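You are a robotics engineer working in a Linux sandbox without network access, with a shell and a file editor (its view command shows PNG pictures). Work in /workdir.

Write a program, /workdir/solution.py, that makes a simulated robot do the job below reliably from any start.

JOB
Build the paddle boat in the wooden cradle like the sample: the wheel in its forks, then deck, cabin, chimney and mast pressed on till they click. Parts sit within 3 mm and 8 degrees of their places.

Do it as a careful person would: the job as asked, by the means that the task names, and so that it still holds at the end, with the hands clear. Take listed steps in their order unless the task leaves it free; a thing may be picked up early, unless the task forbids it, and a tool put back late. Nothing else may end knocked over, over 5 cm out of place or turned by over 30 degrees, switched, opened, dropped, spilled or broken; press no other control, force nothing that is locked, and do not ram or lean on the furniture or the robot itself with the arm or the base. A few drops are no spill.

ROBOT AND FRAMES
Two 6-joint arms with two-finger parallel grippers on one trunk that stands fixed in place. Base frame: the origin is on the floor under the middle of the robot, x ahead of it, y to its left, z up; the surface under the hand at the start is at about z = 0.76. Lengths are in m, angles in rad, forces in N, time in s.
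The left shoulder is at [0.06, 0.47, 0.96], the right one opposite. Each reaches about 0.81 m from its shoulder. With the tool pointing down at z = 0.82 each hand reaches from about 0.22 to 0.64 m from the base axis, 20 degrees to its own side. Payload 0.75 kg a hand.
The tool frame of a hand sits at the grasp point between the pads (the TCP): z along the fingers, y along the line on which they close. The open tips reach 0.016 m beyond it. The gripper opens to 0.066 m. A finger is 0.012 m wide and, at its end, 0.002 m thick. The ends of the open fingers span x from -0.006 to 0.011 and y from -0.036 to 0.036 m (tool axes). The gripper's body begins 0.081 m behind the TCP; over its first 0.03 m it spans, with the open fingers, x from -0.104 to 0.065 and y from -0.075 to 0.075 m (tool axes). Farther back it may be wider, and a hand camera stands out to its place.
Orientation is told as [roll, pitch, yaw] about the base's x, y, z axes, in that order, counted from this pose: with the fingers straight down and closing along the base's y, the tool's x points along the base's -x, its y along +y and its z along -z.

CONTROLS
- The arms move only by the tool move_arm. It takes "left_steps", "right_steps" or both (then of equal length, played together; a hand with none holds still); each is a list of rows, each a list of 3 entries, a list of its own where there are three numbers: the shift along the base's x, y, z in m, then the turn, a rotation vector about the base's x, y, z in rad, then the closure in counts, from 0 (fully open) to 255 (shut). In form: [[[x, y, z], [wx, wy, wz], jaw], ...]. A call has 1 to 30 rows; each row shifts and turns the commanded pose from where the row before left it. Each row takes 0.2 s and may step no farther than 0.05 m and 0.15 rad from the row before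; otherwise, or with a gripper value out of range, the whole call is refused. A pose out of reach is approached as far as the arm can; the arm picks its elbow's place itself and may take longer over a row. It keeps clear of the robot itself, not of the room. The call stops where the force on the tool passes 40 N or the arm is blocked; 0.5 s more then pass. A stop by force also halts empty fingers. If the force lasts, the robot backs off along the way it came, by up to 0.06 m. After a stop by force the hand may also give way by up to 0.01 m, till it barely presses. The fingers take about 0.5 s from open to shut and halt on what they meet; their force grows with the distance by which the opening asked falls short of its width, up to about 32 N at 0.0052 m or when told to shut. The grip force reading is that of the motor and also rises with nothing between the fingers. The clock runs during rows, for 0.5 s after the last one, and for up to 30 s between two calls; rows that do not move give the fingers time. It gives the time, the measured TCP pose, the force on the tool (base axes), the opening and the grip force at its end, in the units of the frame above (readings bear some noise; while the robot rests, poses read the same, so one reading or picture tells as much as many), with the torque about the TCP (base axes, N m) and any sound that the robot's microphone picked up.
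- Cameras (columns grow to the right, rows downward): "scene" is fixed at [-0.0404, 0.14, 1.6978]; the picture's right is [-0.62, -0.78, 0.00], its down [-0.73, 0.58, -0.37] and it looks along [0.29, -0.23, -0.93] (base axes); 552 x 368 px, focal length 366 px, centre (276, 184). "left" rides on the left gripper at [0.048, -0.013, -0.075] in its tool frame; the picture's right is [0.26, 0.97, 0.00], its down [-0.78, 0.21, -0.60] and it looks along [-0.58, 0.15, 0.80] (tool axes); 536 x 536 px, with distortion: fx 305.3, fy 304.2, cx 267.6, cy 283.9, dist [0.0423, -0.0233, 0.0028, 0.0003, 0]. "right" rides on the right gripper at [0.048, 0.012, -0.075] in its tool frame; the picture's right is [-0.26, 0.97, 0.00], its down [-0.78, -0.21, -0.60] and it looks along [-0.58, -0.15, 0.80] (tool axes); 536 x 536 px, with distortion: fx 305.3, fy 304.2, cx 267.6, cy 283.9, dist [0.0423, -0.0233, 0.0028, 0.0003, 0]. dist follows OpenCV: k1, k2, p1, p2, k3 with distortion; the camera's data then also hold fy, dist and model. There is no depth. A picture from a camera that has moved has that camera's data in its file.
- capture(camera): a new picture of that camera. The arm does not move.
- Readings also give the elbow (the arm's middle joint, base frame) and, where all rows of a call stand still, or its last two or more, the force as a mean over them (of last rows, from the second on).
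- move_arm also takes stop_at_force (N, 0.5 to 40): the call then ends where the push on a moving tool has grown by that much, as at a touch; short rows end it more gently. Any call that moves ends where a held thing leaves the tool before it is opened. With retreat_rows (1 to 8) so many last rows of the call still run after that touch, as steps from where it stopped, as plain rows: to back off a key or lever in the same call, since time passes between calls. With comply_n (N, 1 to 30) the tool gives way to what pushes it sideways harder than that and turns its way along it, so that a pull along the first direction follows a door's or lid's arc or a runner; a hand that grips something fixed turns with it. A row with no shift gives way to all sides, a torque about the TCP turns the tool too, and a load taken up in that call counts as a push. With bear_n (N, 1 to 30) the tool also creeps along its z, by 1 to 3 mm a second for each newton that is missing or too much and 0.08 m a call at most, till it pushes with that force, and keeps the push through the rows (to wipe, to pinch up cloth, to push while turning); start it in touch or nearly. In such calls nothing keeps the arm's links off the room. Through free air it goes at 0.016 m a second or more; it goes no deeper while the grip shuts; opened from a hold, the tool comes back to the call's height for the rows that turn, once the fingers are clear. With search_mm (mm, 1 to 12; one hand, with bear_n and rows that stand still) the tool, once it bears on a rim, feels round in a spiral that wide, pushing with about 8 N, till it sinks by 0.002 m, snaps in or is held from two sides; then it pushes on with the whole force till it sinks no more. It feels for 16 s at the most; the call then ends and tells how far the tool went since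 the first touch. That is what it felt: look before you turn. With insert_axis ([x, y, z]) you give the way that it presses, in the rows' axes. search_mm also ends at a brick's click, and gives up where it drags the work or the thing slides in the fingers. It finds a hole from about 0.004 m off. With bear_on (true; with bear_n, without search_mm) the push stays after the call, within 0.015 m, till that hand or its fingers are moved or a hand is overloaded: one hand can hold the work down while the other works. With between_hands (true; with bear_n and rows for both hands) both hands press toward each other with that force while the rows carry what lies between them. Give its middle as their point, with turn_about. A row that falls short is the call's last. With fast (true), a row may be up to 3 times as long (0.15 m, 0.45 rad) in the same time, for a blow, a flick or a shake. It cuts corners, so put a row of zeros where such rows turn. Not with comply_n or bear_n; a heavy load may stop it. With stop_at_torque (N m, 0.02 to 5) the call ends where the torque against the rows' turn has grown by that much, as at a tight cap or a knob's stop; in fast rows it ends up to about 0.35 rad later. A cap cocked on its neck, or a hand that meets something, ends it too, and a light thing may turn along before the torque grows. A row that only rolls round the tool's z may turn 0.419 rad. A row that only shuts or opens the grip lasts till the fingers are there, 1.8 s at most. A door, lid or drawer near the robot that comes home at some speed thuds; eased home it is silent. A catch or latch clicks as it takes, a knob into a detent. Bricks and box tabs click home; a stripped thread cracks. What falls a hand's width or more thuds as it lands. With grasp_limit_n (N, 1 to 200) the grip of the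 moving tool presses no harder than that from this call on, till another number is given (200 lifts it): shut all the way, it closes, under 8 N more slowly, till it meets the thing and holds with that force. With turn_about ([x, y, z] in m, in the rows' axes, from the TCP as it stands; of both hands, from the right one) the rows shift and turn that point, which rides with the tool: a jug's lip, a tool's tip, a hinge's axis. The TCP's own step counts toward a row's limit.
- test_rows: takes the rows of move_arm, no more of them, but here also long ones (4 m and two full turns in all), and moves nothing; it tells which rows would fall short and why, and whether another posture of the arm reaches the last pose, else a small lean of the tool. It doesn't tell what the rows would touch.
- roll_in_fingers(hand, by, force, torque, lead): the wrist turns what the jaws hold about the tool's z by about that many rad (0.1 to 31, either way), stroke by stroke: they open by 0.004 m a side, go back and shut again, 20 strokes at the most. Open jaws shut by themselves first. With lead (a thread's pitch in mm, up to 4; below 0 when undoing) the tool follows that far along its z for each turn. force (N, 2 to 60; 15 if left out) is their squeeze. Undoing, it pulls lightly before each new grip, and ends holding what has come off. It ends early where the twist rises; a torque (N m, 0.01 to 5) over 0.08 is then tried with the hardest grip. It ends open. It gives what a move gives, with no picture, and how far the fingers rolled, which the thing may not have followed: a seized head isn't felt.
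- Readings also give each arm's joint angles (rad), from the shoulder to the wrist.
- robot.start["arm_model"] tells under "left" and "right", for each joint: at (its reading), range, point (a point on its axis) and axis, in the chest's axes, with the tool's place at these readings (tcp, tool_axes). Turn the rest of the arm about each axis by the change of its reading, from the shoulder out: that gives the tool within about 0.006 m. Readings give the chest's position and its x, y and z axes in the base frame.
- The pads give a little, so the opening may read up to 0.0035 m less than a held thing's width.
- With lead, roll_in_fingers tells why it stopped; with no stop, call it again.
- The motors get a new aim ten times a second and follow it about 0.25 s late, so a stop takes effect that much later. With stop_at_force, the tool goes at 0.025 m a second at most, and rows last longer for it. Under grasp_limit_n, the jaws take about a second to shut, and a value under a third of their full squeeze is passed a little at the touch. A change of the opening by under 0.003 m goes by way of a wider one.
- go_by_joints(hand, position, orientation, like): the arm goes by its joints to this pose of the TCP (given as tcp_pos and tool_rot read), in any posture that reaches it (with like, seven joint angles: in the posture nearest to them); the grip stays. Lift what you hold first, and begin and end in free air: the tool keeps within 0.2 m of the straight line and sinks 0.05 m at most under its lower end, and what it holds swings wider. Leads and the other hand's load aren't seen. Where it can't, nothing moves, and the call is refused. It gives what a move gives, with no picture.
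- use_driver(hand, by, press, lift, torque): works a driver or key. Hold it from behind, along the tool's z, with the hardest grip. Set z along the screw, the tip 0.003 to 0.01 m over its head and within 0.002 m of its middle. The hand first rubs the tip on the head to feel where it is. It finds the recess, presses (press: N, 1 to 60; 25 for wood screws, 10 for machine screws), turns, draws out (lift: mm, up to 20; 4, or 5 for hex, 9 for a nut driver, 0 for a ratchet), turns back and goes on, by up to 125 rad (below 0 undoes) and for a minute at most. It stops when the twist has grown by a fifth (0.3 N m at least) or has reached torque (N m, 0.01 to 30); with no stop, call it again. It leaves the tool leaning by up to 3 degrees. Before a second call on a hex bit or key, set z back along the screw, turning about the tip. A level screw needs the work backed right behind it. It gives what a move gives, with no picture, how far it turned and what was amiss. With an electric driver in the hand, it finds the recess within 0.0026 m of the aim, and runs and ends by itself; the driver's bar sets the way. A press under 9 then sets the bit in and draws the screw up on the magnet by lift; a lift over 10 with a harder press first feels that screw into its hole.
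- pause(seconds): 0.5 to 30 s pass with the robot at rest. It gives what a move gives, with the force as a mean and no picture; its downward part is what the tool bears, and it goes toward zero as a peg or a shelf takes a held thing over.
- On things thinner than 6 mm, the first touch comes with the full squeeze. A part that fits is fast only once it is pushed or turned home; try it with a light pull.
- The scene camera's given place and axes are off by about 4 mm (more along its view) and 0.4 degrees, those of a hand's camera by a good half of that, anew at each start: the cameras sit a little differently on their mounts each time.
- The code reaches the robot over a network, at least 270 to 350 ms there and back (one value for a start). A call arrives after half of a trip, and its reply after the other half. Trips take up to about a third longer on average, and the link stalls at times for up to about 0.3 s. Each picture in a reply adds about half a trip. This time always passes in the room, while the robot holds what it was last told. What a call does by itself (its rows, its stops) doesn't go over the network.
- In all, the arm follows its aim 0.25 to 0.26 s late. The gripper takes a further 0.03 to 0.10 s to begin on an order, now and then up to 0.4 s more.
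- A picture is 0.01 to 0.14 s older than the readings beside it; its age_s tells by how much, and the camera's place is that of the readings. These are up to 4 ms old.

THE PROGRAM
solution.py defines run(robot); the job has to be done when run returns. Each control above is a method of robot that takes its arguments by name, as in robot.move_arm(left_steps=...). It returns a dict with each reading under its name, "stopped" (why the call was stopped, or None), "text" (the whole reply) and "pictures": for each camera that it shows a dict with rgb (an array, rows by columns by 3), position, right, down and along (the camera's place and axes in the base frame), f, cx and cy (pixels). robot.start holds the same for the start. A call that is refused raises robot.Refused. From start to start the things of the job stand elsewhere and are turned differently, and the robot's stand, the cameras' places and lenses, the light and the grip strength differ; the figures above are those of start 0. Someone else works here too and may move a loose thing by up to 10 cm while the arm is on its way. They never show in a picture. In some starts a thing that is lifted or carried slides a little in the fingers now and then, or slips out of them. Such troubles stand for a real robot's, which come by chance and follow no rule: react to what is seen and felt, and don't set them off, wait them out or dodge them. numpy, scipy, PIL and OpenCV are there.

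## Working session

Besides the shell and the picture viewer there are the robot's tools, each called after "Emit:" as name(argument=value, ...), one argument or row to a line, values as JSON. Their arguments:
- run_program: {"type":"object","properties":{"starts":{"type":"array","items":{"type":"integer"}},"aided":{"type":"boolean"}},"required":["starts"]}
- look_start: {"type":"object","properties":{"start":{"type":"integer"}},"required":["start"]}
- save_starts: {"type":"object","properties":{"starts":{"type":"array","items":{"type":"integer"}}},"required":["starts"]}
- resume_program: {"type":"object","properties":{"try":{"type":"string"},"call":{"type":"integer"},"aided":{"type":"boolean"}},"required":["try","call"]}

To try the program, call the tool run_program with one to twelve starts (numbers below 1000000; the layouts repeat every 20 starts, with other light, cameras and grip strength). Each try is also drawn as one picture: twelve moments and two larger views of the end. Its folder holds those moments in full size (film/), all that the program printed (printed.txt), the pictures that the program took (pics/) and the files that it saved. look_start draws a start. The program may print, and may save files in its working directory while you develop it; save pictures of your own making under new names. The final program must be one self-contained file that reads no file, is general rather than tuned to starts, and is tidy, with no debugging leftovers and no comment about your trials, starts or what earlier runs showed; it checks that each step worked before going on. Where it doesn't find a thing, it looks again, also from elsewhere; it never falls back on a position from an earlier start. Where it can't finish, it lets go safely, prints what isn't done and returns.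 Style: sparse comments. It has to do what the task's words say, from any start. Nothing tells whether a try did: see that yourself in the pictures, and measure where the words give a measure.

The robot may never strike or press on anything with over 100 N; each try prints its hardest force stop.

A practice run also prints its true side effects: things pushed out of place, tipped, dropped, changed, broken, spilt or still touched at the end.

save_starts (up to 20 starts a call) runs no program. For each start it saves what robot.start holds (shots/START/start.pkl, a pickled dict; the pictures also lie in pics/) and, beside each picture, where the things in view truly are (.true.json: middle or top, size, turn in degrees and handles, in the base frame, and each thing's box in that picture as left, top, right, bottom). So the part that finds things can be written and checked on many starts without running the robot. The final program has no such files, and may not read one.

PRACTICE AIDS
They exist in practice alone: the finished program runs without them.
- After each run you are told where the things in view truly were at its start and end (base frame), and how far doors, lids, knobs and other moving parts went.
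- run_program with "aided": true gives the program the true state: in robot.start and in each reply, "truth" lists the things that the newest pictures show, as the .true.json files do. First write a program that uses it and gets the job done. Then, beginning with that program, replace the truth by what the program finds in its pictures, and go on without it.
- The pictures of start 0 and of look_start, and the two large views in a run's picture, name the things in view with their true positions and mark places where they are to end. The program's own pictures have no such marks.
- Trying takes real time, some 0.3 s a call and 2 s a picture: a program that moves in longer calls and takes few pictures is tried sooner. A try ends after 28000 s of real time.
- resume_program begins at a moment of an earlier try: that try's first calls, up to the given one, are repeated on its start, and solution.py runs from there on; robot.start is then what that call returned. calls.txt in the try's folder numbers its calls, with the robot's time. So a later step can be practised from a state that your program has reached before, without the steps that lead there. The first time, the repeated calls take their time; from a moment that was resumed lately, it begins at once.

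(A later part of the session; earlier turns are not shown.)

```bash
cd /workdir; cat runs/031_start1/dbg.txt | cut -c1-220; echo ======; cat runs/031_start3/dbg.txt | cut -c1-200
```

```text
[37/17] mast left left False 2.5
[46/19]   at grip 1 [ 1.9 -0.7  1.  -0.4 -0.5  0.2]
[49/20]   grip changed [-0.2  0.1 -1.   9.4 -0.3 -3.5]
[60/23] hull left left True 0.6
[69/25]   at grip 0 [-0.4  1.   0.8 -0.5  0.2 -0.1]
[76/28]   look 6.57
[80/29]   look 0.65
[81/29]   down [-0.6 -0.5  0.1] [0.5, -0.6, 3.5] 4
[86/31]   hull sits [-0.   0.4 -0.2 -0.5  0.2 -0.1] 0.96 snaps 0 pops 0
[90/33] wheel left left True 0.0
[97/35]   at grip 0 [-0.4 -0.9  0.1  0.   0.3 -0.2]
[102/37]   look 11.04
[106/38]   look 0.87
[107/38]   down [ 6.4 -3.7 19.1] [-8.3, 7.3, 21.4] 4
[108/38]   down [ 7.3 -3.7 19.8] [-8.0, 9.3, 2.5] 8
[109/38]   down [ 7.4 -3.8 19.7] [-0.4, -0.5, 6.4] 12
[110/39]   seen [ 7.3 -3.6 19.8 91.1 -1.1  1.3]
[113/40]   look 7.66
[117/41]   look 0.32
[118/41]   down [ 0.6 -0.6  3.1] [3.3, -2.9, 4.8] 4
[119/41]   down [-1.   0.8  1.4] [6.7, -7.9, 1.1] 8
[124/43]   wheel sits [ -0.4   0.3   0.   -0.6  -0.1 -89.7] 0.83 snaps 0 pops 0
[129/45] deck right right True 4.1
[138/47]   at grip 2 [-1.2 -0.  -0.3 -0.2  0.2  0.1]
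[141/48]   grip changed [-1.  -0.  -0.1 -0.3 -0.4 -0.1]
[145/50]   look 7.64
[147/51]   look 2.36
[149/52]   look 1.99
[153/53]   look 0.89
[154/53]   down [0.9 0.2 3. ] [-3.1, -3.9, 6.1] 4
[155/53]   down [0.6 0.1 2.7] [5.1, 5.6, 3.6] 8
[156/53]   down [-0.1 -1.3  2.1] [-6.4, -7.4, 5.1] 12
[157/54]   seen [-0.3 -1.3  2.  -0.4 -0.1 -0.3]
[162/56]   deck sits [ 0.2 -0.9  1.4  0.6 -0.1  0.1] 0.96 snaps 0 pops 0
[168/57]   thumb deck [1.4 0.8 0.9] [-4.3, 4.2, 3.8] 4
[169/57]   thumb deck [1.5 1.  0.5] [7.0, -8.9, 3.0] 8
[170/57]   heard snap
[170/57]   thumb deck [ 1.5  1.8 -0.3] [7.3, -8.7, 6.0] 12
[170/57]   thumb deck [ 1.5  1.8 -0.3] [7.3, -8.7, 6.0] 17
[170/57]   thumb deck [ 1.5  1.8 -0.3] [7.3, -8.7, 6.0] 23
[170/57]   thumb deck [ 1.5  1.8 -0.3] [7.3, -8.7, 6.0] 30
[176/59] cabin right right True 3.6
[183/61]   at grip 0 [ 0.1  0.2 -0.5  0.   0.1 -0.3]
[188/63]   look 6.8
[190/64]   look 1.07
[191/64]   down [0.1 0.5 0.6] [-3.7, -3.3, 4.4] 4
[192/64]   heard snap
[192/64]   down [0.4 0.3 0.2] [3.5, 5.0, 1.3] 8
[197/66]   cabin sits [-0.3 -0.1  0.3  0.5  1.8  0.7] 0.8 snaps 2 pops 0
[201/68] chimney right right True 7.3
[208/70]   at grip 0 [-0.8 -0.7  0.  -0.4  0.2 -0.3]
[211/71] !! the chimney cannot be fitted as it sits in the fingers
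[220/73] chimney right right True 5.6
[232/75]   at grip 0 [ 0.4 -0.3 -0.3 -0.8  0.4  0.5]
[237/77]   look 16.96
[239/78]   look 2.69
[246/79]   look 3.6
[254/80]   look 1.0
[255/80]   down [0.3 0.7 1.1] [-5.7, -7.1, 3.4] 4
[256/80]   heard snap
[256/80]   down [ 0.9  0.2 -0.2] [12.2, 15.1, 4.1] 8
[258/80]   heard pop
[261/82]   chimney sits [ 0.5 -0.8  0.6  0.2  0.4 45.8] 0.85 snaps 3 pops 1
[265/83]   thumb deck [-1.6  0.6  1.7] [0.7, -0.7, 4.1] 4
[266/83]   thumb deck [-1.9  0.5  1.5] [10.5, 13.9, 4.1] 8
[267/83]   thumb deck [-2.2  0.1  1.2] [12.9, 15.0, 8.9] 12
[268/83]   thumb deck [-2.6 -0.4  1.2] [6.1, 8.7, 11.3] 17
[269/83]   thumb deck [-4.4 -1.9  1.1] [-6.1, -9.1, 10.9] 23
[270/83]   thumb deck [-4.5 -2.   0.9] [5.6, 5.2, 16.0] 30
[277/84]   thumb cabin [-0.4 -0.   2.4] [2.2, -1.7, 4.9] 4
[278/84]   heard snap
[278/84]   thumb cabin [-1.   0.6  1.2] [13.1, -13.0, 6.7] 8
[278/84]   thumb cabin [-1.   0.6  1.2] [13.1, -13.0, 6.7] 12
[278/84]   thumb cabin [-1.   0.6  1.2] [13.1, -13.0, 6.7] 17
[278/84]   thumb cabin [-1.   0.6  1.2] [13.1, -13.0, 6.7] 23
[278/84]   thumb cabin [-1.   0.6  1.2] [13.1, -13.0, 6.7] 30
[283/86] mast left right True 8.3
[292/88]   at grip 0 [-0.2 -1.5 -0.6  0.1  0.1 -0.3]
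[295/89]   grip changed [-0.   0.2 -0.1 23.6  0.5  0.2]
[298/90]   grip changed [ 0.1  0.2  0.7 -1.7  1.3 -0.3]
[300/91]   other hand sees [ 0.3  2.2  2.6  3.2 -1.2  2.3] 0.89 134
[300/91]   depth 0.9 [-0.4 -1.1  1. ]
[302/92]   other hand sees [ 0.1  0.  -0.5  0.1 -1.  -2.2] 0.92 135
[302/92]   depth 0.88 [ 0.2  0.4 -0.4]
[303/92]   taker at [-0.9  0.9 -0.1 -0.2  0.2  0.2]
[310/94]   look 15.83
[320/95]   look 6.33
[326/96]   look 2.23
[336/97]   slid [-1.1 -0.1  2.5  1.6 -5.4  2.7] 0.82
[336/97]   grip changed [-1.  -0.3  2.4  1.  -5.1  1.6]
[336/97]   look 13.14
[342/98]   look 2.1
[350/98]   down [ 1.   0.1 -0.1] [-13.2, -18.0, 1.5] 4
[351/98]   down [ 0.8 -0.1  0.2] [-11.5, -13.1, -0.8] 8
[352/98]   down [ 0.6 -0.5 -0.2] [-8.0, -8.9, 1.3] 12
[353/98]   down [ 0.9  0.1 -0.8] [12.2, 14.9, 13.6] 17
[354/98]   down [ 0.5  0.  -0.9] [4.2, 5.8, 14.0] 23
[355/99]   grip changed [-0.4  0.2  0.1 -0.8 -0.3 -1.9]
[355/99]   seen [-0.   1.6 -0.9  0.1  0.7  1.4]
[360/101]   mast sits [-0.1 -0.4  1.6  0.5  0.2  3.6] 0.83 snaps 4 pops 1
[365/102]   heard snap
[365/102]   thumb mast [-0.2 -0.6  1.4] [2.2, -2.2, 4.3] 4
[365/102]   thumb mast [-0.2 -0.6  1.4] [2.2, -2.2, 4.3] 8
[365/102]   thumb mast [-0.2 -0.6  1.4] [2.2, -2.2, 4.3] 12
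[365/102]   thumb mast [-0.2 -0.6  1.4] [2.2, -2.2, 4.3] 17
[365/102]   thumb mast [-0.2 -0.6  1.4] [2.2, -2.2, 4.3] 23
[365/102]   thumb mast [-0.2 -0.6  1.4] [2.2, -2.2, 4.3] 30
[372/103]   thumb deck [0.9 1.7 2.5] [-4.9, -7.5, 4.8] 4
[373/103]   thumb deck [0.8 1.2 3.2] [-5.2, -6.1, 2.9] 8
[374/103]   thumb deck [1.2 1.4 2.2] [-1.8, -2.6, 6.2] 12
[375/103]   thumb deck [1.2 1.2 1.8] [1.6, 1.1, 10.8] 17
[376/103]   thumb deck [1.1 1.1 1.8] [1.2, 1.3, 13.0] 23
[376/103]   thumb deck [1.1 1.1 1.8] [1.2, 1.3, 13.0] 30
======
[37/17] chimney left left False 0.2
[46/19]   at grip 0 [ 0.5  0.1  0.5  0.3  0.2 -0.1]
[61/23] !! neither hand can get at the mast
[61/23] !! neither hand can get at the mast
[61/23] !! neither hand can get at the mast
[61/23] !! neither hand can get at the mast
[61/23] !! neither hand can get at the mast
```

```bash
cd /workdir/dev; cat t10.py; cat k.py
```

```text
from st import *
ims=[]
for run in sys.argv[1:]:
    L=load(run); s=[x for x in L['notes'] if x['kind']=='trouble'][0]; job=restore(L,state=s); W=job.world
    n=s['n']-1; v=view_of(L,n,job)
    print(run,np.round(inv(W.cradle.pose)@W.mast.pose,2)[:3].tolist())
    P=Planner(W,W.mast); ws=P.ways(W.mast.pose,W.mast.grips); print(len(ws),[ (w.arm.side[0],round(w.grip.pose[2,3]),round(w.cost,1)) for w in ws if P.has_room(w)][:8], len(P.spots(W.mast.pose)))
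    for n in (s['n']-2,s['n']-1): ims.append(draw(view_of(L,n,job),[(SH['mast'],W.mast.pose)],300,pad=50,others=[(SH['cradle'],W.cradle.pose)]))
save(ims,6)
import glob,os,pickle,json,sys,time
for _f in sorted(glob.glob('/workdir/src/*.py')):
    exec(compile(open(_f).read(),_f,'exec'))
sys.path.insert(0,'/workdir/dev')
from zoom import tile
np.set_printoptions(precision=1,suppress=True,linewidth=200)
def draw(view,items,size=None,s=3,pad=15,box=None,others=(),text=None):
    lines=[Fit.outline(view,shape,T,list(others)+[o for o in items if o[0] is not shape]).match(2.5) for shape,T in items]
    return draw_lines(view,lines,size,s,pad,box,text)
def draw_lines(view,lines,size=None,s=3,pad=15,box=None,text=None):
    uv=np.concatenate([l.uv for l in lines]+[np.zeros((0,2))])
    if not len(uv): uv=np.array([[100.,100],[400,300]])
    lo=np.maximum(uv.min(0)-pad,0).astype(int); hi=np.minimum(uv.max(0)+pad,[view.width,view.height]).astype(int)
    if box is not None: lo,hi=np.array(box[:2]),np.array(box[2:])
    if size: s=size/max(hi-lo)
    im=cv2.resize(np.ascontiguousarray(view.raw[lo[1]:hi[1],lo[0]:hi[0]]),None,fx=s,fy=s,interpolation=cv2.INTER_CUBIC)
    for line in lines:
      for u,r,w,o in zip(line.uv,line.rim,line.weight,line.offset):
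        q=(u-lo+.5)*s-.5; good=w>0.1 and abs(o)<1.2
        col=((0,255,255) if r else (255,255,255)) if good else ((255,0,255) if r else (0,0,0))
        cv2.circle(im,(int(q[0]*4),int(q[1]*4)),4 if s>1.5 else 2,col,-1,cv2.LINE_AA,2)
    if text: cv2.putText(im,text,(3,12),0,0.42,(0,0,0),3); cv2.putText(im,text,(3,12),0,0.42,(255,255,0),1)
    return im
def save(ims,cols,name='/workdir/pics/z.png'): cv2.imwrite(name,tile(ims,cols)[...,::-1])
def start(n): return pickle.load(open(f'/workdir/shots/{n}/start.pkl','rb'))
def truth(n):
    T={}
    for c in('scene','left','right'):
        for t in json.load(open(f'/workdir/shots/{n}/pics/000_{c}.true.json'))['things']: T[t['name'].split()[-1]]=t
    return T
def load(run):
    d=(glob.glob(f'/workdir/runs/{run}')+glob.glob(f'/workdir/runs/{run}*'))[0]; L=pickle.load(open(d+'/log.pkl','rb')); L['dir']=d
    files=[f for f in sorted(glob.glob(d+'/pics/*.png'),key=lambda f:int(os.path.basename(f).split('_')[0])) if not os.path.basename(f).startswith('000')]
    caps=[(k['camera'],r) for n,k,r in L['log'] if n=='capture']
    if len(files)>len(caps): files=[f for f in files if True][len(files)-len(caps):] if all(c in f for f,(c,_) in zip(files[len(files)-len(caps):],caps)) else files[:len(caps)]
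    for f,(c,r) in zip(files,caps):
        assert c in f
        r['pictures'][c]['rgb']=np.ascontiguousarray(cv2.imread(f)[...,::-1])
    return L
def shots(L):
    """(index, camera, picture, reading) of each capture"""
    out=[]; r=L['start']
    for i,(n,k,rep) in enumerate(L['log']):
        if n=='capture': out.append((i,k['camera'],rep['pictures'][k['camera']],r))
        elif not isinstance(rep,str): r=rep
    return out
class Still:
    def __init__(s,L): s.start=L['start']
def residuals(W,thing=None):
    for st in W.stays:
        if thing is not None and st is not thing.stay: continue
        for arm,q,seen,w in st.sights:
            C=arm.hand(q)@arm.mount; r=gap(C@seen,st.pose); A=both_ways(C)
            print('  ',arm.side[0],np.round(r[:3],2),np.round(r[3:]/DEG,2),'chi2 %.1f'%(r@A@w@A.T@r))
np.set_printoptions(precision=2)
LOG=[]
def dbg(*a):
    a=[x for x in a if x is not None]
    if a and os.environ.get('DBG'): print(*[round(float(x),2) if isinstance(x,(float,np.floating)) else x for x in a])
def mmdeg(g): return np.round(g/[1,1,1,DEG,DEG,DEG],1)
if os.path.exists('/workdir/pics/z.png'): os.remove('/workdir/pics/z.png')

def dbg2(*a):
    if os.environ.get('DBG')=='2': dbg(*a)
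```

```bash
cd /workdir/dev; python t10.py 031_start3; python st.py 031_start3 "range(17,23)" 400 3 full; cp ../pics/z.png ../pics/z1.png; python st.py 031_start1 "range(34,44)" 320 5 full
```

```text
031_start3 [[0.0, -0.05, 1.0, 2.31], [-0.87, -0.5, -0.03, 45.71], [0.5, -0.87, -0.05, 4.75]]
76 [('r', 10, np.float64(5.9)), ('r', 10, np.float64(7.5)), ('l', 10, np.float64(9.2))] 60
```

View /workdir/pics/z1.png

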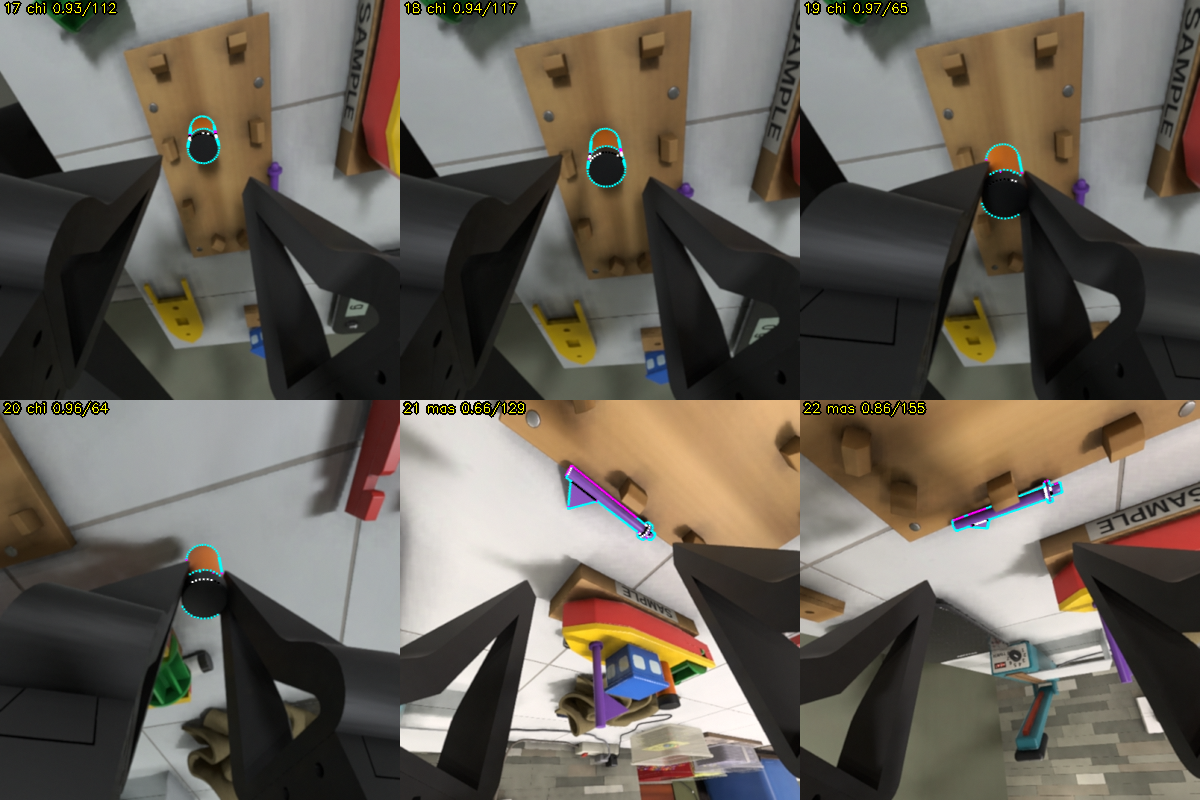

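View /workdir/pics/z.png

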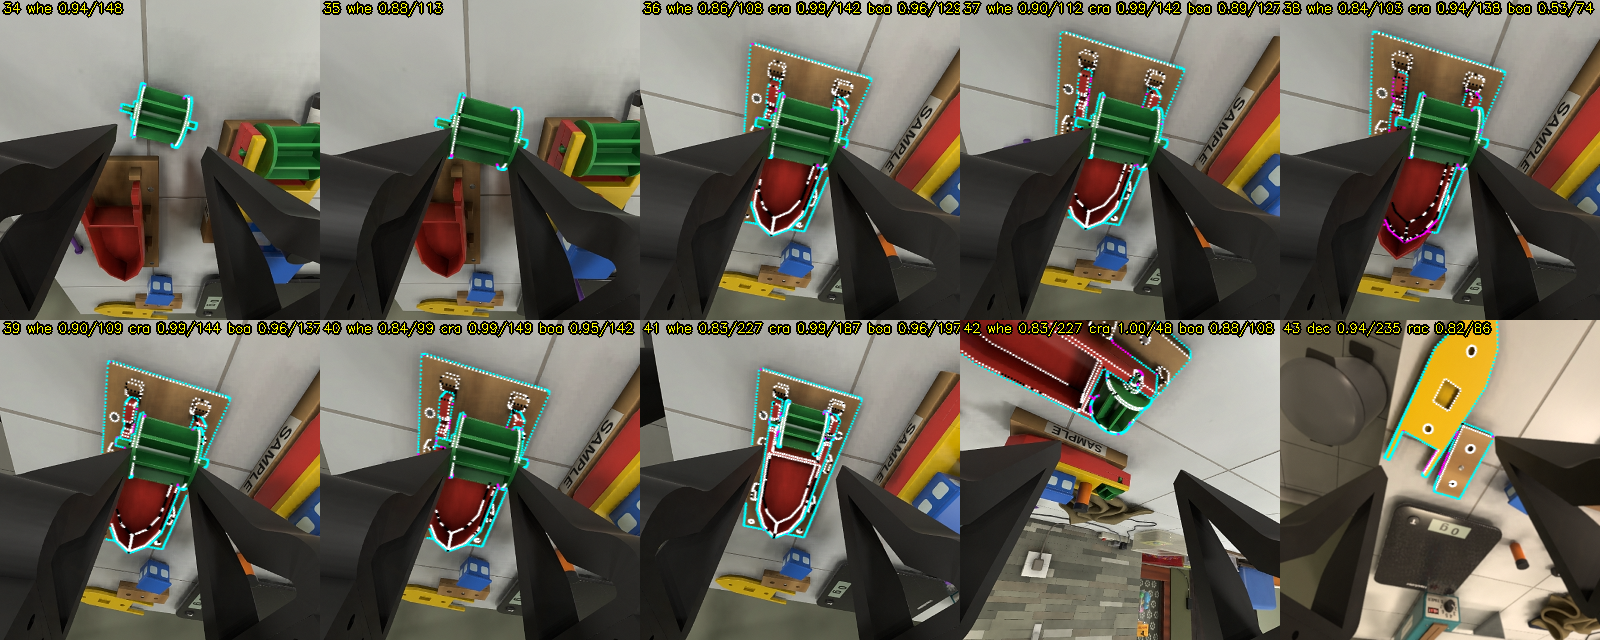

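```bash
cd /workdir/dev; cat t9.py t11.py; python t9.py 031_start1 100 120; python t11.py 031_start1 103 111;  python st.py 031_start1 "range(37,40)" 530 3 full; sed -n 100,112p ../runs/031_start1/calls.txt | cut -c1-250
```

```text
"""python t9.py RUN a b: hand pose in the boat's/cradle's frame for calls a..b"""
from st import *
L=load(sys.argv[1]); a,b=int(sys.argv[2]),int(sys.argv[3])
s=[x for x in L['notes'] if x['kind']=='state' and x['at']<=a][-1]
job=restore(L,state=s); W=job.world; B=(W.boat or W.cradle).pose
for i in range(a,b+1):
    n,k,r=L['log'][i-1]
    if n!='move_arm': continue
    side='left' if 'left_steps' in k else 'right'; arm=job.arms[side=='right']; job.link.reading=r
    H=inv(B)@arm.hand()
    print(i,side[0],len(k[side+'_steps']),'tips',np.round(H[:3,3],1),'z',np.round(H[:3,2],2),'y',np.round(H[:3,1],2),'w',round(arm.width,1),'jaw',k[side+'_steps'][-1][2],r[side+'_gripper_force'],r[side+'_force'], np.round(apply(H,arm.grip[:3,3]),1) if arm.held else '')
"""python t11.py RUN a b: joint-level log"""
from st import *
L=load(sys.argv[1]); a,b=int(sys.argv[2]),int(sys.argv[3])
s=[x for x in L['notes'] if x['kind']=='state' and x['at']<=a][-1]
job=restore(L,state=s); np.set_printoptions(precision=1,suppress=True)
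for x in L['notes']:
    if x['kind']=='send' and a<=x['at']<=b:
        arm=job.arms[x['side']=='right']; q0,q=x['q0'],x['q']
        r=L['log'][x['at']-1][2]
        print(x['at'],len(x['aims']),'cmd',1000*(x['aims'][-1]-x['aim0']),'moved',1000*(q-q0),'lead',1000*(x['aims'][-1]-q-arm.sag(q)),'tips',arm.hand(q)[:3,3],r[x['side']+'_force'])
print(np.round(q,2))
101 l 7 tips [-62.4  -2.6  61.9] z [ 0.   -0.01 -1.  ] y [ 0.01  1.   -0.01] w 32.8 jaw 255 32.5 [-11.9, 10.2, 1.8] [-63.3  -2.6  49. ]
103 l 6 tips [-59.4   3.6  62.7] z [ 0.01  0.01 -1.  ] y [0.01 1.   0.01] w 32.8 jaw 255 33.0 [-5.4, 5.3, -1.2] [-60.2   3.8  49.7]
104 l 6 tips [-58.9   5.6  63.8] z [ 0.01  0.02 -1.  ] y [0.01 1.   0.02] w 32.8 jaw 255 32.7 [-3.7, 4.6, -2.1] [-59.6   6.   50.9]
105 l 6 tips [-58.8   3.5  64.1] z [ 0.02  0.01 -1.  ] y [0.   1.   0.01] w 32.8 jaw 255 32.6 [-9.3, 9.4, -2.6] [-59.5   3.7  51.2]
107 l 7 tips [-59.3   5.3  52.6] z [ 0.01 -0.   -1.  ] y [ 0.  1. -0.] w 32.8 jaw 255 33.2 [-8.3, 7.3, 21.4] [-60.1   5.3  39.7]
108 l 3 tips [-59.3   6.1  53.3] z [ 0.01 -0.   -1.  ] y [ 0.  1. -0.] w 32.8 jaw 255 33.0 [-8.0, 9.3, 2.5] [-60.1   6.2  40.4]
109 l 3 tips [-59.2   6.2  53.2] z [ 0.01 -0.   -1.  ] y [ 0.  1. -0.] w 32.8 jaw 255 32.9 [-0.4, -0.5, 6.4] [-60.    6.3  40.3]
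111 l 5 tips [-58.    7.1  69.5] z [ 0.01 -0.   -1.  ] y [ 0.01  1.   -0.  ] w 32.8 jaw 255 33.2 [-1.9, 1.1, -8.2] [-58.9   7.2  56.6]
112 l 2 tips [-63.2   0.   61.5] z [ 0.03 -0.03 -1.  ] y [ 0.    1.   -0.03] w 32.8 jaw 255 32.8 [12.9, -12.9, -2.9] [-63.9  -0.2  48.6]
114 l 6 tips [-59.5   2.2  60.9] z [ 0.05 -0.01 -1.  ] y [ 0.02  1.   -0.01] w 32.8 jaw 255 33.0 [5.1, -5.7, -0.2] [-59.8   2.1  48. ]
115 l 6 tips [-61.7   3.2  58.7] z [ 0.04 -0.01 -1.  ] y [ 0.01  1.   -0.01] w 32.8 jaw 255 33.3 [2.5, -3.7, -2.5] [-62.1   3.3  45.8]
116 l 6 tips [-60.7   2.2  58.8] z [ 0.04 -0.01 -1.  ] y [ 0.02  1.   -0.01] w 32.8 jaw 255 32.8 [6.1, -5.5, -0.8] [-61.1   2.1  45.9]
118 l 7 tips [-62.9  -0.3  36.8] z [ 0.03 -0.03 -1.  ] y [ 0.02  1.   -0.03] w 32.8 jaw 255 32.9 [3.3, -2.9, 4.8] [-63.5  -0.5  23.8]
119 l 3 tips [-64.3  -1.8  35.1] z [ 0.02 -0.03 -1.  ] y [ 0.01  1.   -0.03] w 32.8 jaw 255 32.9 [6.7, -7.9, 1.1] [-65.   -2.2  22.2]
120 l 5 tips [-65.5  -3.2  33. ] z [ 0.02 -0.04 -1.  ] y [ 0.01  1.   -0.04] w 43.9 jaw 85 0.1 [5.1, -4.3, -1.8] [-66.2  -3.6  20.1]
103 6 cmd [ -2.7 -18.6   7.5 -11.8 -34.2   2.5] moved [  0.2   0.9  -4.6 -10.6 -23.7   3.6] lead [-0.2 -0.9  4.6  1.2 -7.2  1.9] tips [429.2 121.7 833.4] [-5.4, 5.3, -1.2]
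104 6 cmd [ 0.2  0.9 -4.6  6.2  9.3 -2.6] moved [-0.8 -0.5 -3.2 -3.2 -3.2  2.5] lead [ 0.8  0.5  3.2  8.6  7.7 -2.5] tips [431.2 121.2 834.6] [-3.7, 4.6, -2.1]
105 6 cmd [-0.8 -0.5 -3.2  5.6  6.4 -5.1] moved [-1.   0.3 -1.6 10.2  9.  -1.1] lead [ 1.  -0.3  1.6  0.1  2.4 -6.6] tips [429.1 121.  834.9] [-9.3, 9.4, -2.6]
107 7 cmd [ -1.   80.9  -1.4   1.6 -16.9  -1.6] moved [ -3.5  30.  -13.6   1.   -1.7  -2.7] lead [  3.5  50.8  13.7   2.1 -12.3  -3.4] tips [430.8 121.6 823.3] [-8.3, 7.3, 21.4]
108 3 cmd [ -3.5 -42.7  -9.3  -1.9  12.1   3.4] moved [-0.8 -1.4  0.2 -0.8 -2.3 -0.5] lead [0.8 9.6 4.2 1.  2.1 0.5] tips [431.7 121.5 824. ] [-8.0, 9.3, 2.5]
109 3 cmd [ 0.   8.1  4.4  0.1 -0.2 -0. ] moved [ 0.   0.6 -0.8  0.   0.2 -0. ] lead [ 0.8 17.1  9.4  1.1  1.7  0.5] tips [431.8 121.4 823.9] [-0.4, -0.5, 6.4]
111 5 cmd [ -0.5 -62.4 -39.3  -1.3  50.7   0.8] moved [ -0.1 -17.8 -25.8   1.4  42.8  -3. ] lead [  0.4 -27.6  -4.   -1.7   9.6   4.2] tips [432.7 120.3 840.2] [-1.9, 1.1, -8.2]
[ 0.8  0.7  1.3 -0.   1.2 -0.8]
100 229.4 s capture
101 232.0 s move_arm
102 232.3 s capture
103 234.7 s move_arm
104 236.7 s move_arm
105 238.8 s move_arm
106 239.1 s capture
107 241.7 s move_arm
108 243.1 s move_arm
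109 244.6 s move_arm
110 244.9 s capture
111 247.1 s move_arm
112 248.4 s move_arm
```

View /workdir/pics/z.png

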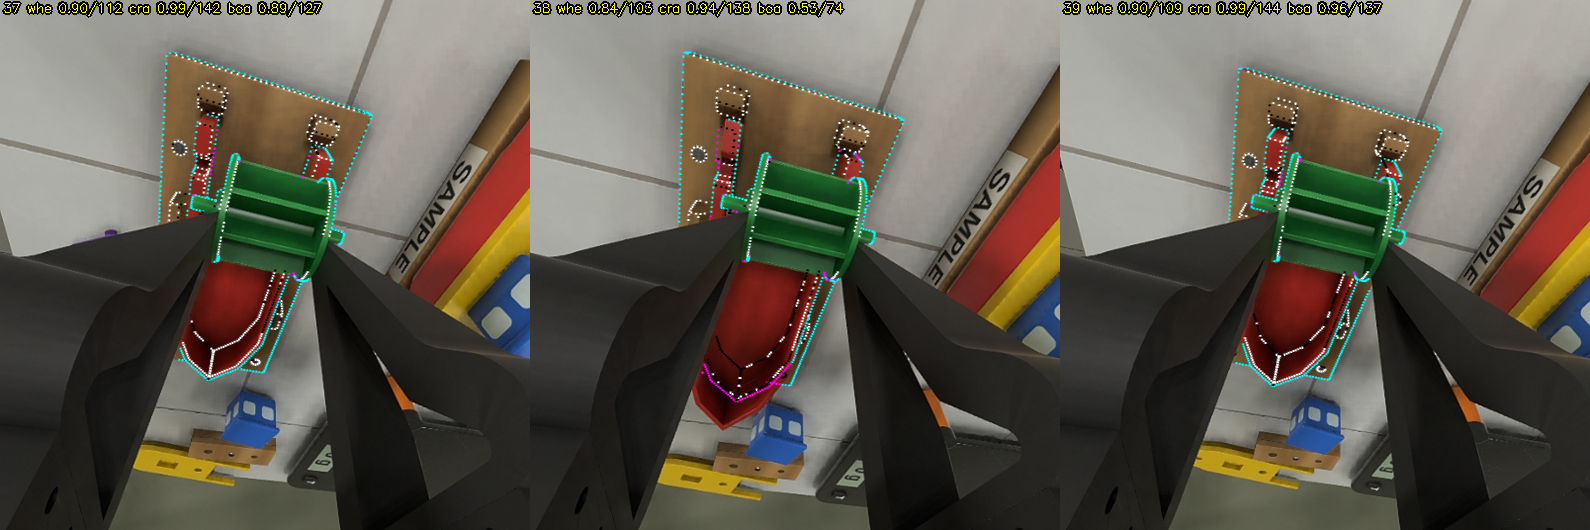

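```bash
cd /workdir; for s in 5 6; do echo == $s; cat runs/031_start$s/dbg.txt | cut -c1-170 | awk '{k=$1 $2 $3 $4 $5 $6 $7; if (k!=p) print; p=k}' | grep -v " look "; done
```

```text
== 5
[40/17] mast right right False 3.3
[50/19]   at grip 2 [ 1.7  1.3  0.8 -0.1 -0.  -0.3]
[53/20]   slid [-3.5 -0.2 -0.9 10.4  1.5  0.6] 0.94
[53/20]   grip changed [-3.5 -0.2 -0.9 10.4  1.5  0.6]
[65/23] hull left left True 0.6
[72/25]   at grip 0 [ 1.6  0.5  0.2  0.3 -0.5  0.2]
[75/26]   grip changed [ 1.3 -0.5  0.8  1.3  0.8 -0.6]
[77/27]   slid [ 5.1 -0.5  3.5  1.2  0.8 -0.5] 0.73
[77/27]   grip changed [ 3.9  0.   2.7 -0.   0.   0.1]
[79/28]   slid [ 5.2 -1.1  2.9  2.7 -0.3 -0.8] 0.65
[79/28]   grip changed [ 5.2 -1.1  2.9  2.7 -0.3 -0.8]
[83/29]   down [ 0.6 -2.1 10. ] [-1.0, 3.0, 14.2] 4
[84/29]   down [ 0.4 -2.1  9.9] [2.6, -6.0, 2.1] 8
[85/29]   down [-1.  -0.3  7.8] [5.2, -8.0, 6.4] 12
[86/30]   grip changed [-3.8 -0.6  0.8  1.1 -7.6 -0.3]
[86/30]   seen [-1.7 -4.2  8.  -9.1  2.2  0.5]
[89/31]   slid [-5.8 -1.1  0.6  3.  -7.1 -0.6] 0.7
[89/31]   grip changed [-1.6 -0.1 -0.3  0.8  1.2 -0. ]
[94/33]   down [ 1.2 -5.3 10.8] [-11.3, 22.5, 12.0] 4
[95/33]   down [ 1.1 -5.8 11. ] [-6.2, 12.6, 3.0] 8
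[96/33]   down [ 1.4 -6.3 10.9] [0.4, 0.5, 6.7] 12
[97/34]   grip changed [-2.4  0.1  0.2 -0.3 -5.6 -0.1]
[97/34]   seen [ 1.5 -8.7 10.7 -6.2 -0.7  0.4]
[100/35]   slid [-3.7 -0.6  0.4  0.9 -4.3  0.1] 0.7
[100/35]   grip changed [-1.1 -0.6 -0.1  1.5  1.3  0.2]
[107/38]   down [-0.9 -0.7  7.6] [-5.9, 10.2, 12.1] 4
[108/38]   down [-1.1 -0.5  7.7] [-7.1, 15.3, 2.8] 8
[109/38]   down [-1.1 -0.5  7.5] [0.5, -2.1, 7.1] 12
[110/39]   slid [-3.6  0.2 -0.  -0.6 -4.4  0. ] 0.67
[110/39]   grip changed [-3.4 -0.1 -0.3  0.  -4.2  0.2]
[110/39]   seen [-1.3 -3.7  7.8 -3.5  1.1 -0.5]
[118/42]   down [-1.3 -1.4  6.2] [-11.6, 20.3, 10.4] 4
[119/42]   down [-1.3 -1.9  7.2] [-5.5, 11.8, 2.4] 8
[120/42]   down [-1.5 -1.8  6.4] [6.0, -9.7, 9.7] 12
[121/43]   slid [-4.9  0.7  0.  -1.5 -4.2 -0.2] 0.73
[121/43]   grip changed [-4.7  0.6 -0.2 -1.2 -3.9 -0.3]
[121/43]   seen [-0.9 -6.2  6.1 -3.1 -0.1  0.1]
[122/43] !! the hull cannot be fitted as it sits in the fingers
[133/45] hull left left True 0.7
[140/47]   at grip 0 [ 0.7 -1.7  1.  -0.2 -0.1  0.1]
[143/48]   grip changed [-1.2  0.3 -0.4 -0.7 -0.2 -0.3]
[150/51]   down [-0.8  1.   0.1] [-4.0, 8.3, 5.2] 4
[155/53]   hull sits [-0.3 -0.3  0.  -1.1  0.1 -0.1] 0.87 snaps 0 pops 0
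[159/55] wheel left left True 0.2
[168/57]   at grip 0 [ 1.2 -1.   0.9  0.   0.  -0.2]
[171/58]   grip changed [-0.8  0.8 -0.6 -2.  -0.9 -0.6]
[173/59]   slid [-0.2  0.6 -1.5 -1.8  7.8 -0.8] 0.81
[173/59]   grip changed [ 0.6 -0.2 -0.9  0.3  8.7 -0.3]
[180/60]   down [-1.6  1.1 -1. ] [-6.0, 8.6, 2.9] 4
[185/62]   wheel sits [   0.4   -0.2    1.1  137.5 -116.1    0.6] 0.77 snaps 0 pops 0
[190/64] deck right right True 0.2
[194/66] !! the deck is not where it was
[199/68] deck right right True 0.1
[209/70]   at grip 1 [ 1.1  0.5 -0.2 -0.3  0.3  0.2]
[221/74]   down [0.7 0.2 1.2] [-5.2, -8.3, 4.4] 4
[222/74]   heard snap
[222/74]   down [0.8 0.4 1.3] [-3.2, -6.6, 0.1] 8
[227/76]   deck sits [-0.2 -0.2  3.  -5.2 -0.5 -0.1] 0.62 snaps 1 pops 0
[231/78] cabin right right True 0.1
[240/80]   at grip 0 [ 0.8  0.4  0.3 -0.   0.1  0.2]
[250/83]   down [-0.3 -0.9  2.9] [-5.0, -8.3, 7.0] 4
[251/83]   down [-0.6 -0.6  1.6] [6.6, 10.8, 1.3] 8
[252/83]   down [-0.8 -0.9  1.3] [2.2, 5.3, 1.2] 12
[253/83]   heard snap, pop
[253/83]   down [-0.8 -1.1  1.1] [4.1, 7.3, 3.0] 17
[254/83]   heard snap
[258/85]   cabin sits [   1.8    1.1    6.6   11.5    3.5 -179.5] 0.9 snaps 3 pops 1
[263/87] chimney right right True 0.3
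[271/89]   at grip 0 [-0.   0.8 -1.3  0.3  0.4  0.3]
[276/91] !! the boat is not where it was
[287/93] chimney right right True 0.3
[297/95]   at grip 0 [-1.  -0.3 -1.5 -0.   0.6  0.1]
[316/99]   down [0.2 0.4 2.9] [-5.2, -9.7, 4.1] 4
[317/99]   down [-0.1 -0.2  3.1] [0.7, -1.2, 2.3] 8
[318/99]   heard pop, snap stopped in row 5 (right hand): it sank and bears again, or is held from two sides; the commanded pose is now the measured one
[318/99]   feel ['t: 669.8', 'the right tool went since the first touch: [-0.0004, 0.0032, -0.0013]', 'heard: pop, snap', 'stopped in row 5 (right hand): it sank and bear
[318/99]   down [1.3 6.4 0.6] [6.2, 11.1, 4.4] 12
[323/101]   chimney sits [-3.4 -0.1  0.9 -0.4  0.8 62.4] 0.84 snaps 4 pops 2
[327/102]   thumb deck [1.  1.2 0.5] [-2.5, -3.2, 2.9] 4
[328/102]   thumb deck [0.7 1.  0.6] [-1.7, -3.1, 0.7] 8
[329/102]   thumb deck [1.  1.1 0.3] [-1.3, -3.1, 3.4] 12
[330/102]   thumb deck [1.  1.1 0.2] [-0.5, -1.3, 7.7] 17
[331/102]   thumb deck [1.1 1.1 0.1] [3.6, 4.5, 14.5] 23
[332/102]   thumb deck [1. 1. 0.] [0.4, 0.0, 16.4] 30
[338/103]   heard snap
[338/103]   thumb cabin [-0.8  0.1  1. ] [-0.6, -1.7, 5.8] 4
[343/105] mast right left True 7.6
[351/107]   at grip 0 [ 0.4  0.5  0.  -0.2 -0.1  0.3]
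[354/108]   grip changed [-0.3 -0.2  0.   5.5  0.8 -0.1]
[358/110]   other hand sees [ 2.1 -1.1  1.2 -0.9 -3.2 -2.4] 0.9 104
[358/110]   depth 0.84 [ 0.2 -0.6 -0.6]
[360/111]   other hand sees [ 0.3  0.3 -0.2  0.6  0.8  0.4] 0.93 109
[360/111]   depth 0.85 [-0.   0.1  0.1]
[361/111]   taker at [1.6 0.9 1.2 0.3 0.  0.2]
[375/114]   down [-0.7  1.   2.4] [-4.2, 5.8, 3.0] 4
[376/114]   heard snap
[376/114]   down [-1.3  1.4  1.3] [8.7, -14.2, 4.5] 8
[381/116]   mast sits [-0.2 -0.4  0.2 -0.2  0.2 -0.6] 0.97 snaps 6 pops 2
[386/117]   thumb deck [0.8 0.5 1.9] [1.4, 0.0, 7.8] 4
[387/117]   thumb deck [0.5 0.1 1.7] [5.8, 6.5, 4.6] 8
[388/117]   thumb deck [ 0.2 -0.   1.9] [0.8, 1.6, 4.0] 12
[389/117]   thumb deck [ 0.3 -0.1  1.8] [5.6, 7.2, 8.5] 17
[390/117]   thumb deck [ 0.3 -0.3  1.6] [2.7, 4.0, 12.0] 23
== 6
[39/17] mast right right False 1.4
[49/19]   at grip 1 [ 1.9 -0.7  0.5 -0.2 -0.  -0.1]
[52/20]   grip changed [-0.2 -0.4 -1.4  0.2 -2.9 -0.4]
[64/23] hull left left True 1.7
[72/25]   at grip 1 [-0.7  1.2 -0.7  0.4  0.2 -0.2]
[90/30]   down [-0.1 -0.7  2.3] [2.0, -2.1, 3.3] 4
[91/30]   down [-1.   0.1  1.6] [1.9, -3.6, -0.2] 8
[96/32]   hull sits [ 0.5 -0.6 -0.1 -0.4  0.1 -0.1] 0.94 snaps 0 pops 0
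[100/34] wheel left left True 0.3
[107/36]   at grip 0 [ 1.3 -1.2  0.4 -0.1 -0.3  0.1]
[110/37]   grip changed [-1.2  0.5 -0.6 -0.8 -2.4  0.2]
[118/39]   down [ 0.1  1.  -1. ] [-2.9, 4.8, 3.6] 4
[123/41]   wheel sits [  0.2   0.6  -0.3  -0.3  -0.3 -81.7] 0.83 snaps 0 pops 0
[128/43] deck right right True 0.5
[130/44] !! the deck is not where it was
[134/46] deck right right True 0.5
[144/48]   at grip 2 [-0.1 -0.5  0.7 -0.3  0.1 -0. ]
[155/52]   down [-0.3 -1.3  2. ] [-1.5, -2.9, 4.3] 4
[156/52]   down [-0.4 -1.4  1.8] [2.7, 4.9, 0.9] 8
[157/52]   heard snap
[157/52]   down [-0.4 -1.6  1.5] [9.7, 11.4, 3.1] 12
[162/54]   deck sits [ 0.4 -0.9  0.8  0.1  0.1  0.2] 0.93 snaps 1 pops 0
[166/56] cabin right right True 1.6
[176/58]   at grip 3 [-1.1 -0.2 -1.5 -0.6  0.3 -0.3]
[185/61]   down [0.8 1.6 1.1] [0.8, 1.9, 4.3] 4
[186/61]   down [0.8 1.2 0.9] [-4.3, -8.8, 1.0] 8
[187/61]   down [0.2 1.5 0.7] [-2.4, -4.4, 2.9] 12
[188/61]   heard snap
[188/61]   down [ 0.3  1.  -0.2] [2.9, 4.7, 9.5] 17
[193/63]   cabin sits [ -0.3  -0.1   0.3   0.7   0.1 179.4] 0.93 snaps 2 pops 0
[197/65] chimney right right True 0.7
[206/67]   at grip 2 [-1.5  0.4  0.6 -0.3  0.3  0.1]
[222/70]   down [0.6 0.8 1.2] [-3.3, -3.7, 4.2] 4
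[223/70]   down [0.7 0.8 1.1] [-2.2, -2.4, 1.6] 8
[224/70]   heard snap
[224/70]   down [ 0.7 -0.7  0.4] [-9.0, -14.0, 2.0] 12
[229/72]   chimney sits [  0.5   1.9   1.1   1.4  -5.2 135.4] 0.67 snaps 3 pops 0
[234/74] mast left right True 5.9
[243/76]   at grip 1 [ 0.6  0.6 -0.3  0.2  0.  -0.1]
[246/77]   grip changed [-1.2  0.3  0.  -3.   1.7  0.1]
[249/78]   grip changed [ 0.3  0.1  0.8 -0.   2.2 -0.3]
[251/79]   other hand sees [ 0.6  1.2  1.6  3.3  0.9 -0.7] 0.96 152
[251/79]   depth 0.96 [-0.1 -0.2  0.3]
[253/80]   other hand sees [ 0.2 -0.4 -0.4 -0.4 -0.2 -0.4] 0.91 143
[253/80]   depth 0.96 [ 0.   0.  -0.1]
[254/80]   taker at [-0.7 -0.8 -0.4  0.1  0.1  0.3]
[261/82]   slid [ 0.5  0.2 -0.5  0.6  1.9  0. ] 0.89
[261/82]   grip changed [ 0.3  0.3 -0.5  0.1  1.9  0.9]
[268/83]   down [2.3 2.7 9.4] [-2.2, -1.5, 11.0] 4
[269/83]   down [2.  2.5 9.2] [5.2, 6.5, 4.3] 8
[270/83] stopped in row 5 (right hand): it sank and bears again, or is held from two sides; the commanded pose is now the measured one
[270/83]   feel ['t: 597.3', 'the right tool went since the first touch: [0.0037, 0.0007, -0.0114]', 'stopped in row 5 (right hand): it sank and bears again, or is held f
[270/83]   down [ 6.6  5.4 -2.5] [-0.5, 0.8, 4.0] 12
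[271/83]   down [ 5.9  5.5 -2.6] [2.1, 3.6, 11.0] 17
[272/83]   down [ 4.7  4.  -3.7] [5.6, 5.8, 16.3] 23
[273/84]   slid [-4.9 -0.3 -1.9 -1.5 -2.2  0.6] 0.7
[273/84]   grip changed [-4.9 -0.5 -1.9 -1.2 -2.2  0.8]
[273/84]   seen [ 3.3  7.7 -1.5  4.  -0.3 -1.4]
[283/86]   down [0.8 1.1 2.4] [-1.2, -1.6, 3.2] 4
[284/86]   down [0.3 0.4 1.2] [7.5, 9.4, 1.0] 8
[285/86]   down [-1.  -0.6  0.3] [6.4, 7.1, 2.0] 12
[286/86]   down [-1.9 -1.6 -1. ] [0.4, -0.4, 1.9] 17
[287/86]   down [-2.  -1.8 -1.4] [4.1, 5.8, 8.8] 23
[288/87]   seen [-1.9 -1.7 -1.5 -0.6  0.8  0.7]
[293/89]   mast sits [ 1.6 -0.9 -1.6 -0.5 -0.5 41.1] 0.1 snaps 3 pops 0
[293/89] !! the mast does not sit in its place
[297/91]   seeking mast
[303/94] !! neither hand can get at the mast
[308/96] mast right left False 12.6
[317/98]   at grip 2 [ 0.3  0.9  0.9  0.  -0.2 -0.4]
[325/101]   other hand sees [ 1.2  0.6 -1.5  2.5 -0.5 -1. ] 0.93 192
[325/101]   depth 0.86 [ 0.   0.4 -0.1]
[327/102]   other hand sees [-0.  -0.2 -0.8  0.1  0.1  0.5] 0.87 162
[327/102]   depth 0.86 [-0.   0.3 -0.1]
[328/102]   taker at [ 1.  -0.6  0.9 -0.1  0.1  0.2]
[338/104] stopped in row 4 (left hand): the held thing left the tool; the commanded pose is now the measured one
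[338/104] !! the arm was stopped: stopped in row 4 (left hand): the held thing left the tool; the commanded pose is now the measured one
[344/106] mast left right True 5.7
[354/108]   at grip 1 [2.3 1.  0.1 0.  0.3 0.1]
[361/111]   other hand sees [-0.2  1.7  1.2  0.8  1.9 -0.6] 0.85 138
[361/111]   depth 0.82 [ 0.2  0.4 -0.6]
[363/112]   other hand sees [ 1.3  0.   0.2  0.1 -1.1 -0.6] 0.93 143
[363/112]   depth 0.83 [ 0.   0.  -0.1]
[364/112]   taker at [ 1.  -0.2 -0.3 -0.2 -0.   0. ]
[375/115]   heard snap
[375/115]   down [-0.2 -0.2  2. ] [-0.4, 0.2, 6.7] 4
[380/117]   mast sits [-0.  -0.2  0.1  0.6 -0.1  0.8] 0.97 snaps 4 pops 0
[384/118]   thumb deck [ 1.4 -1.1  1.4] [-4.0, -5.2, 4.3] 4
[385/118]   thumb deck [ 1.4 -1.1  1.3] [4.3, 4.8, 2.8] 8
[386/118]   thumb deck [ 1.6 -1.7  1.1] [2.2, 3.3, 7.0] 12
[387/118]   thumb deck [ 1.4 -2.1  1. ] [6.5, 7.3, 10.1] 17
[388/118]   thumb deck [ 1.4 -2.3  0.9] [3.8, 5.5, 12.6] 23
```

```bash
cd /workdir/dev; python st.py 031_start5 "[24,25,26,27,28,29,30,31,33,34]" 380 5 full; cp ../pics/z.png ../pics/z1.png;  python st.py 031_start5 "[73,74,75,76,82,83,84,85,90,91]" 380 5 full
```

```text
(no output)
```

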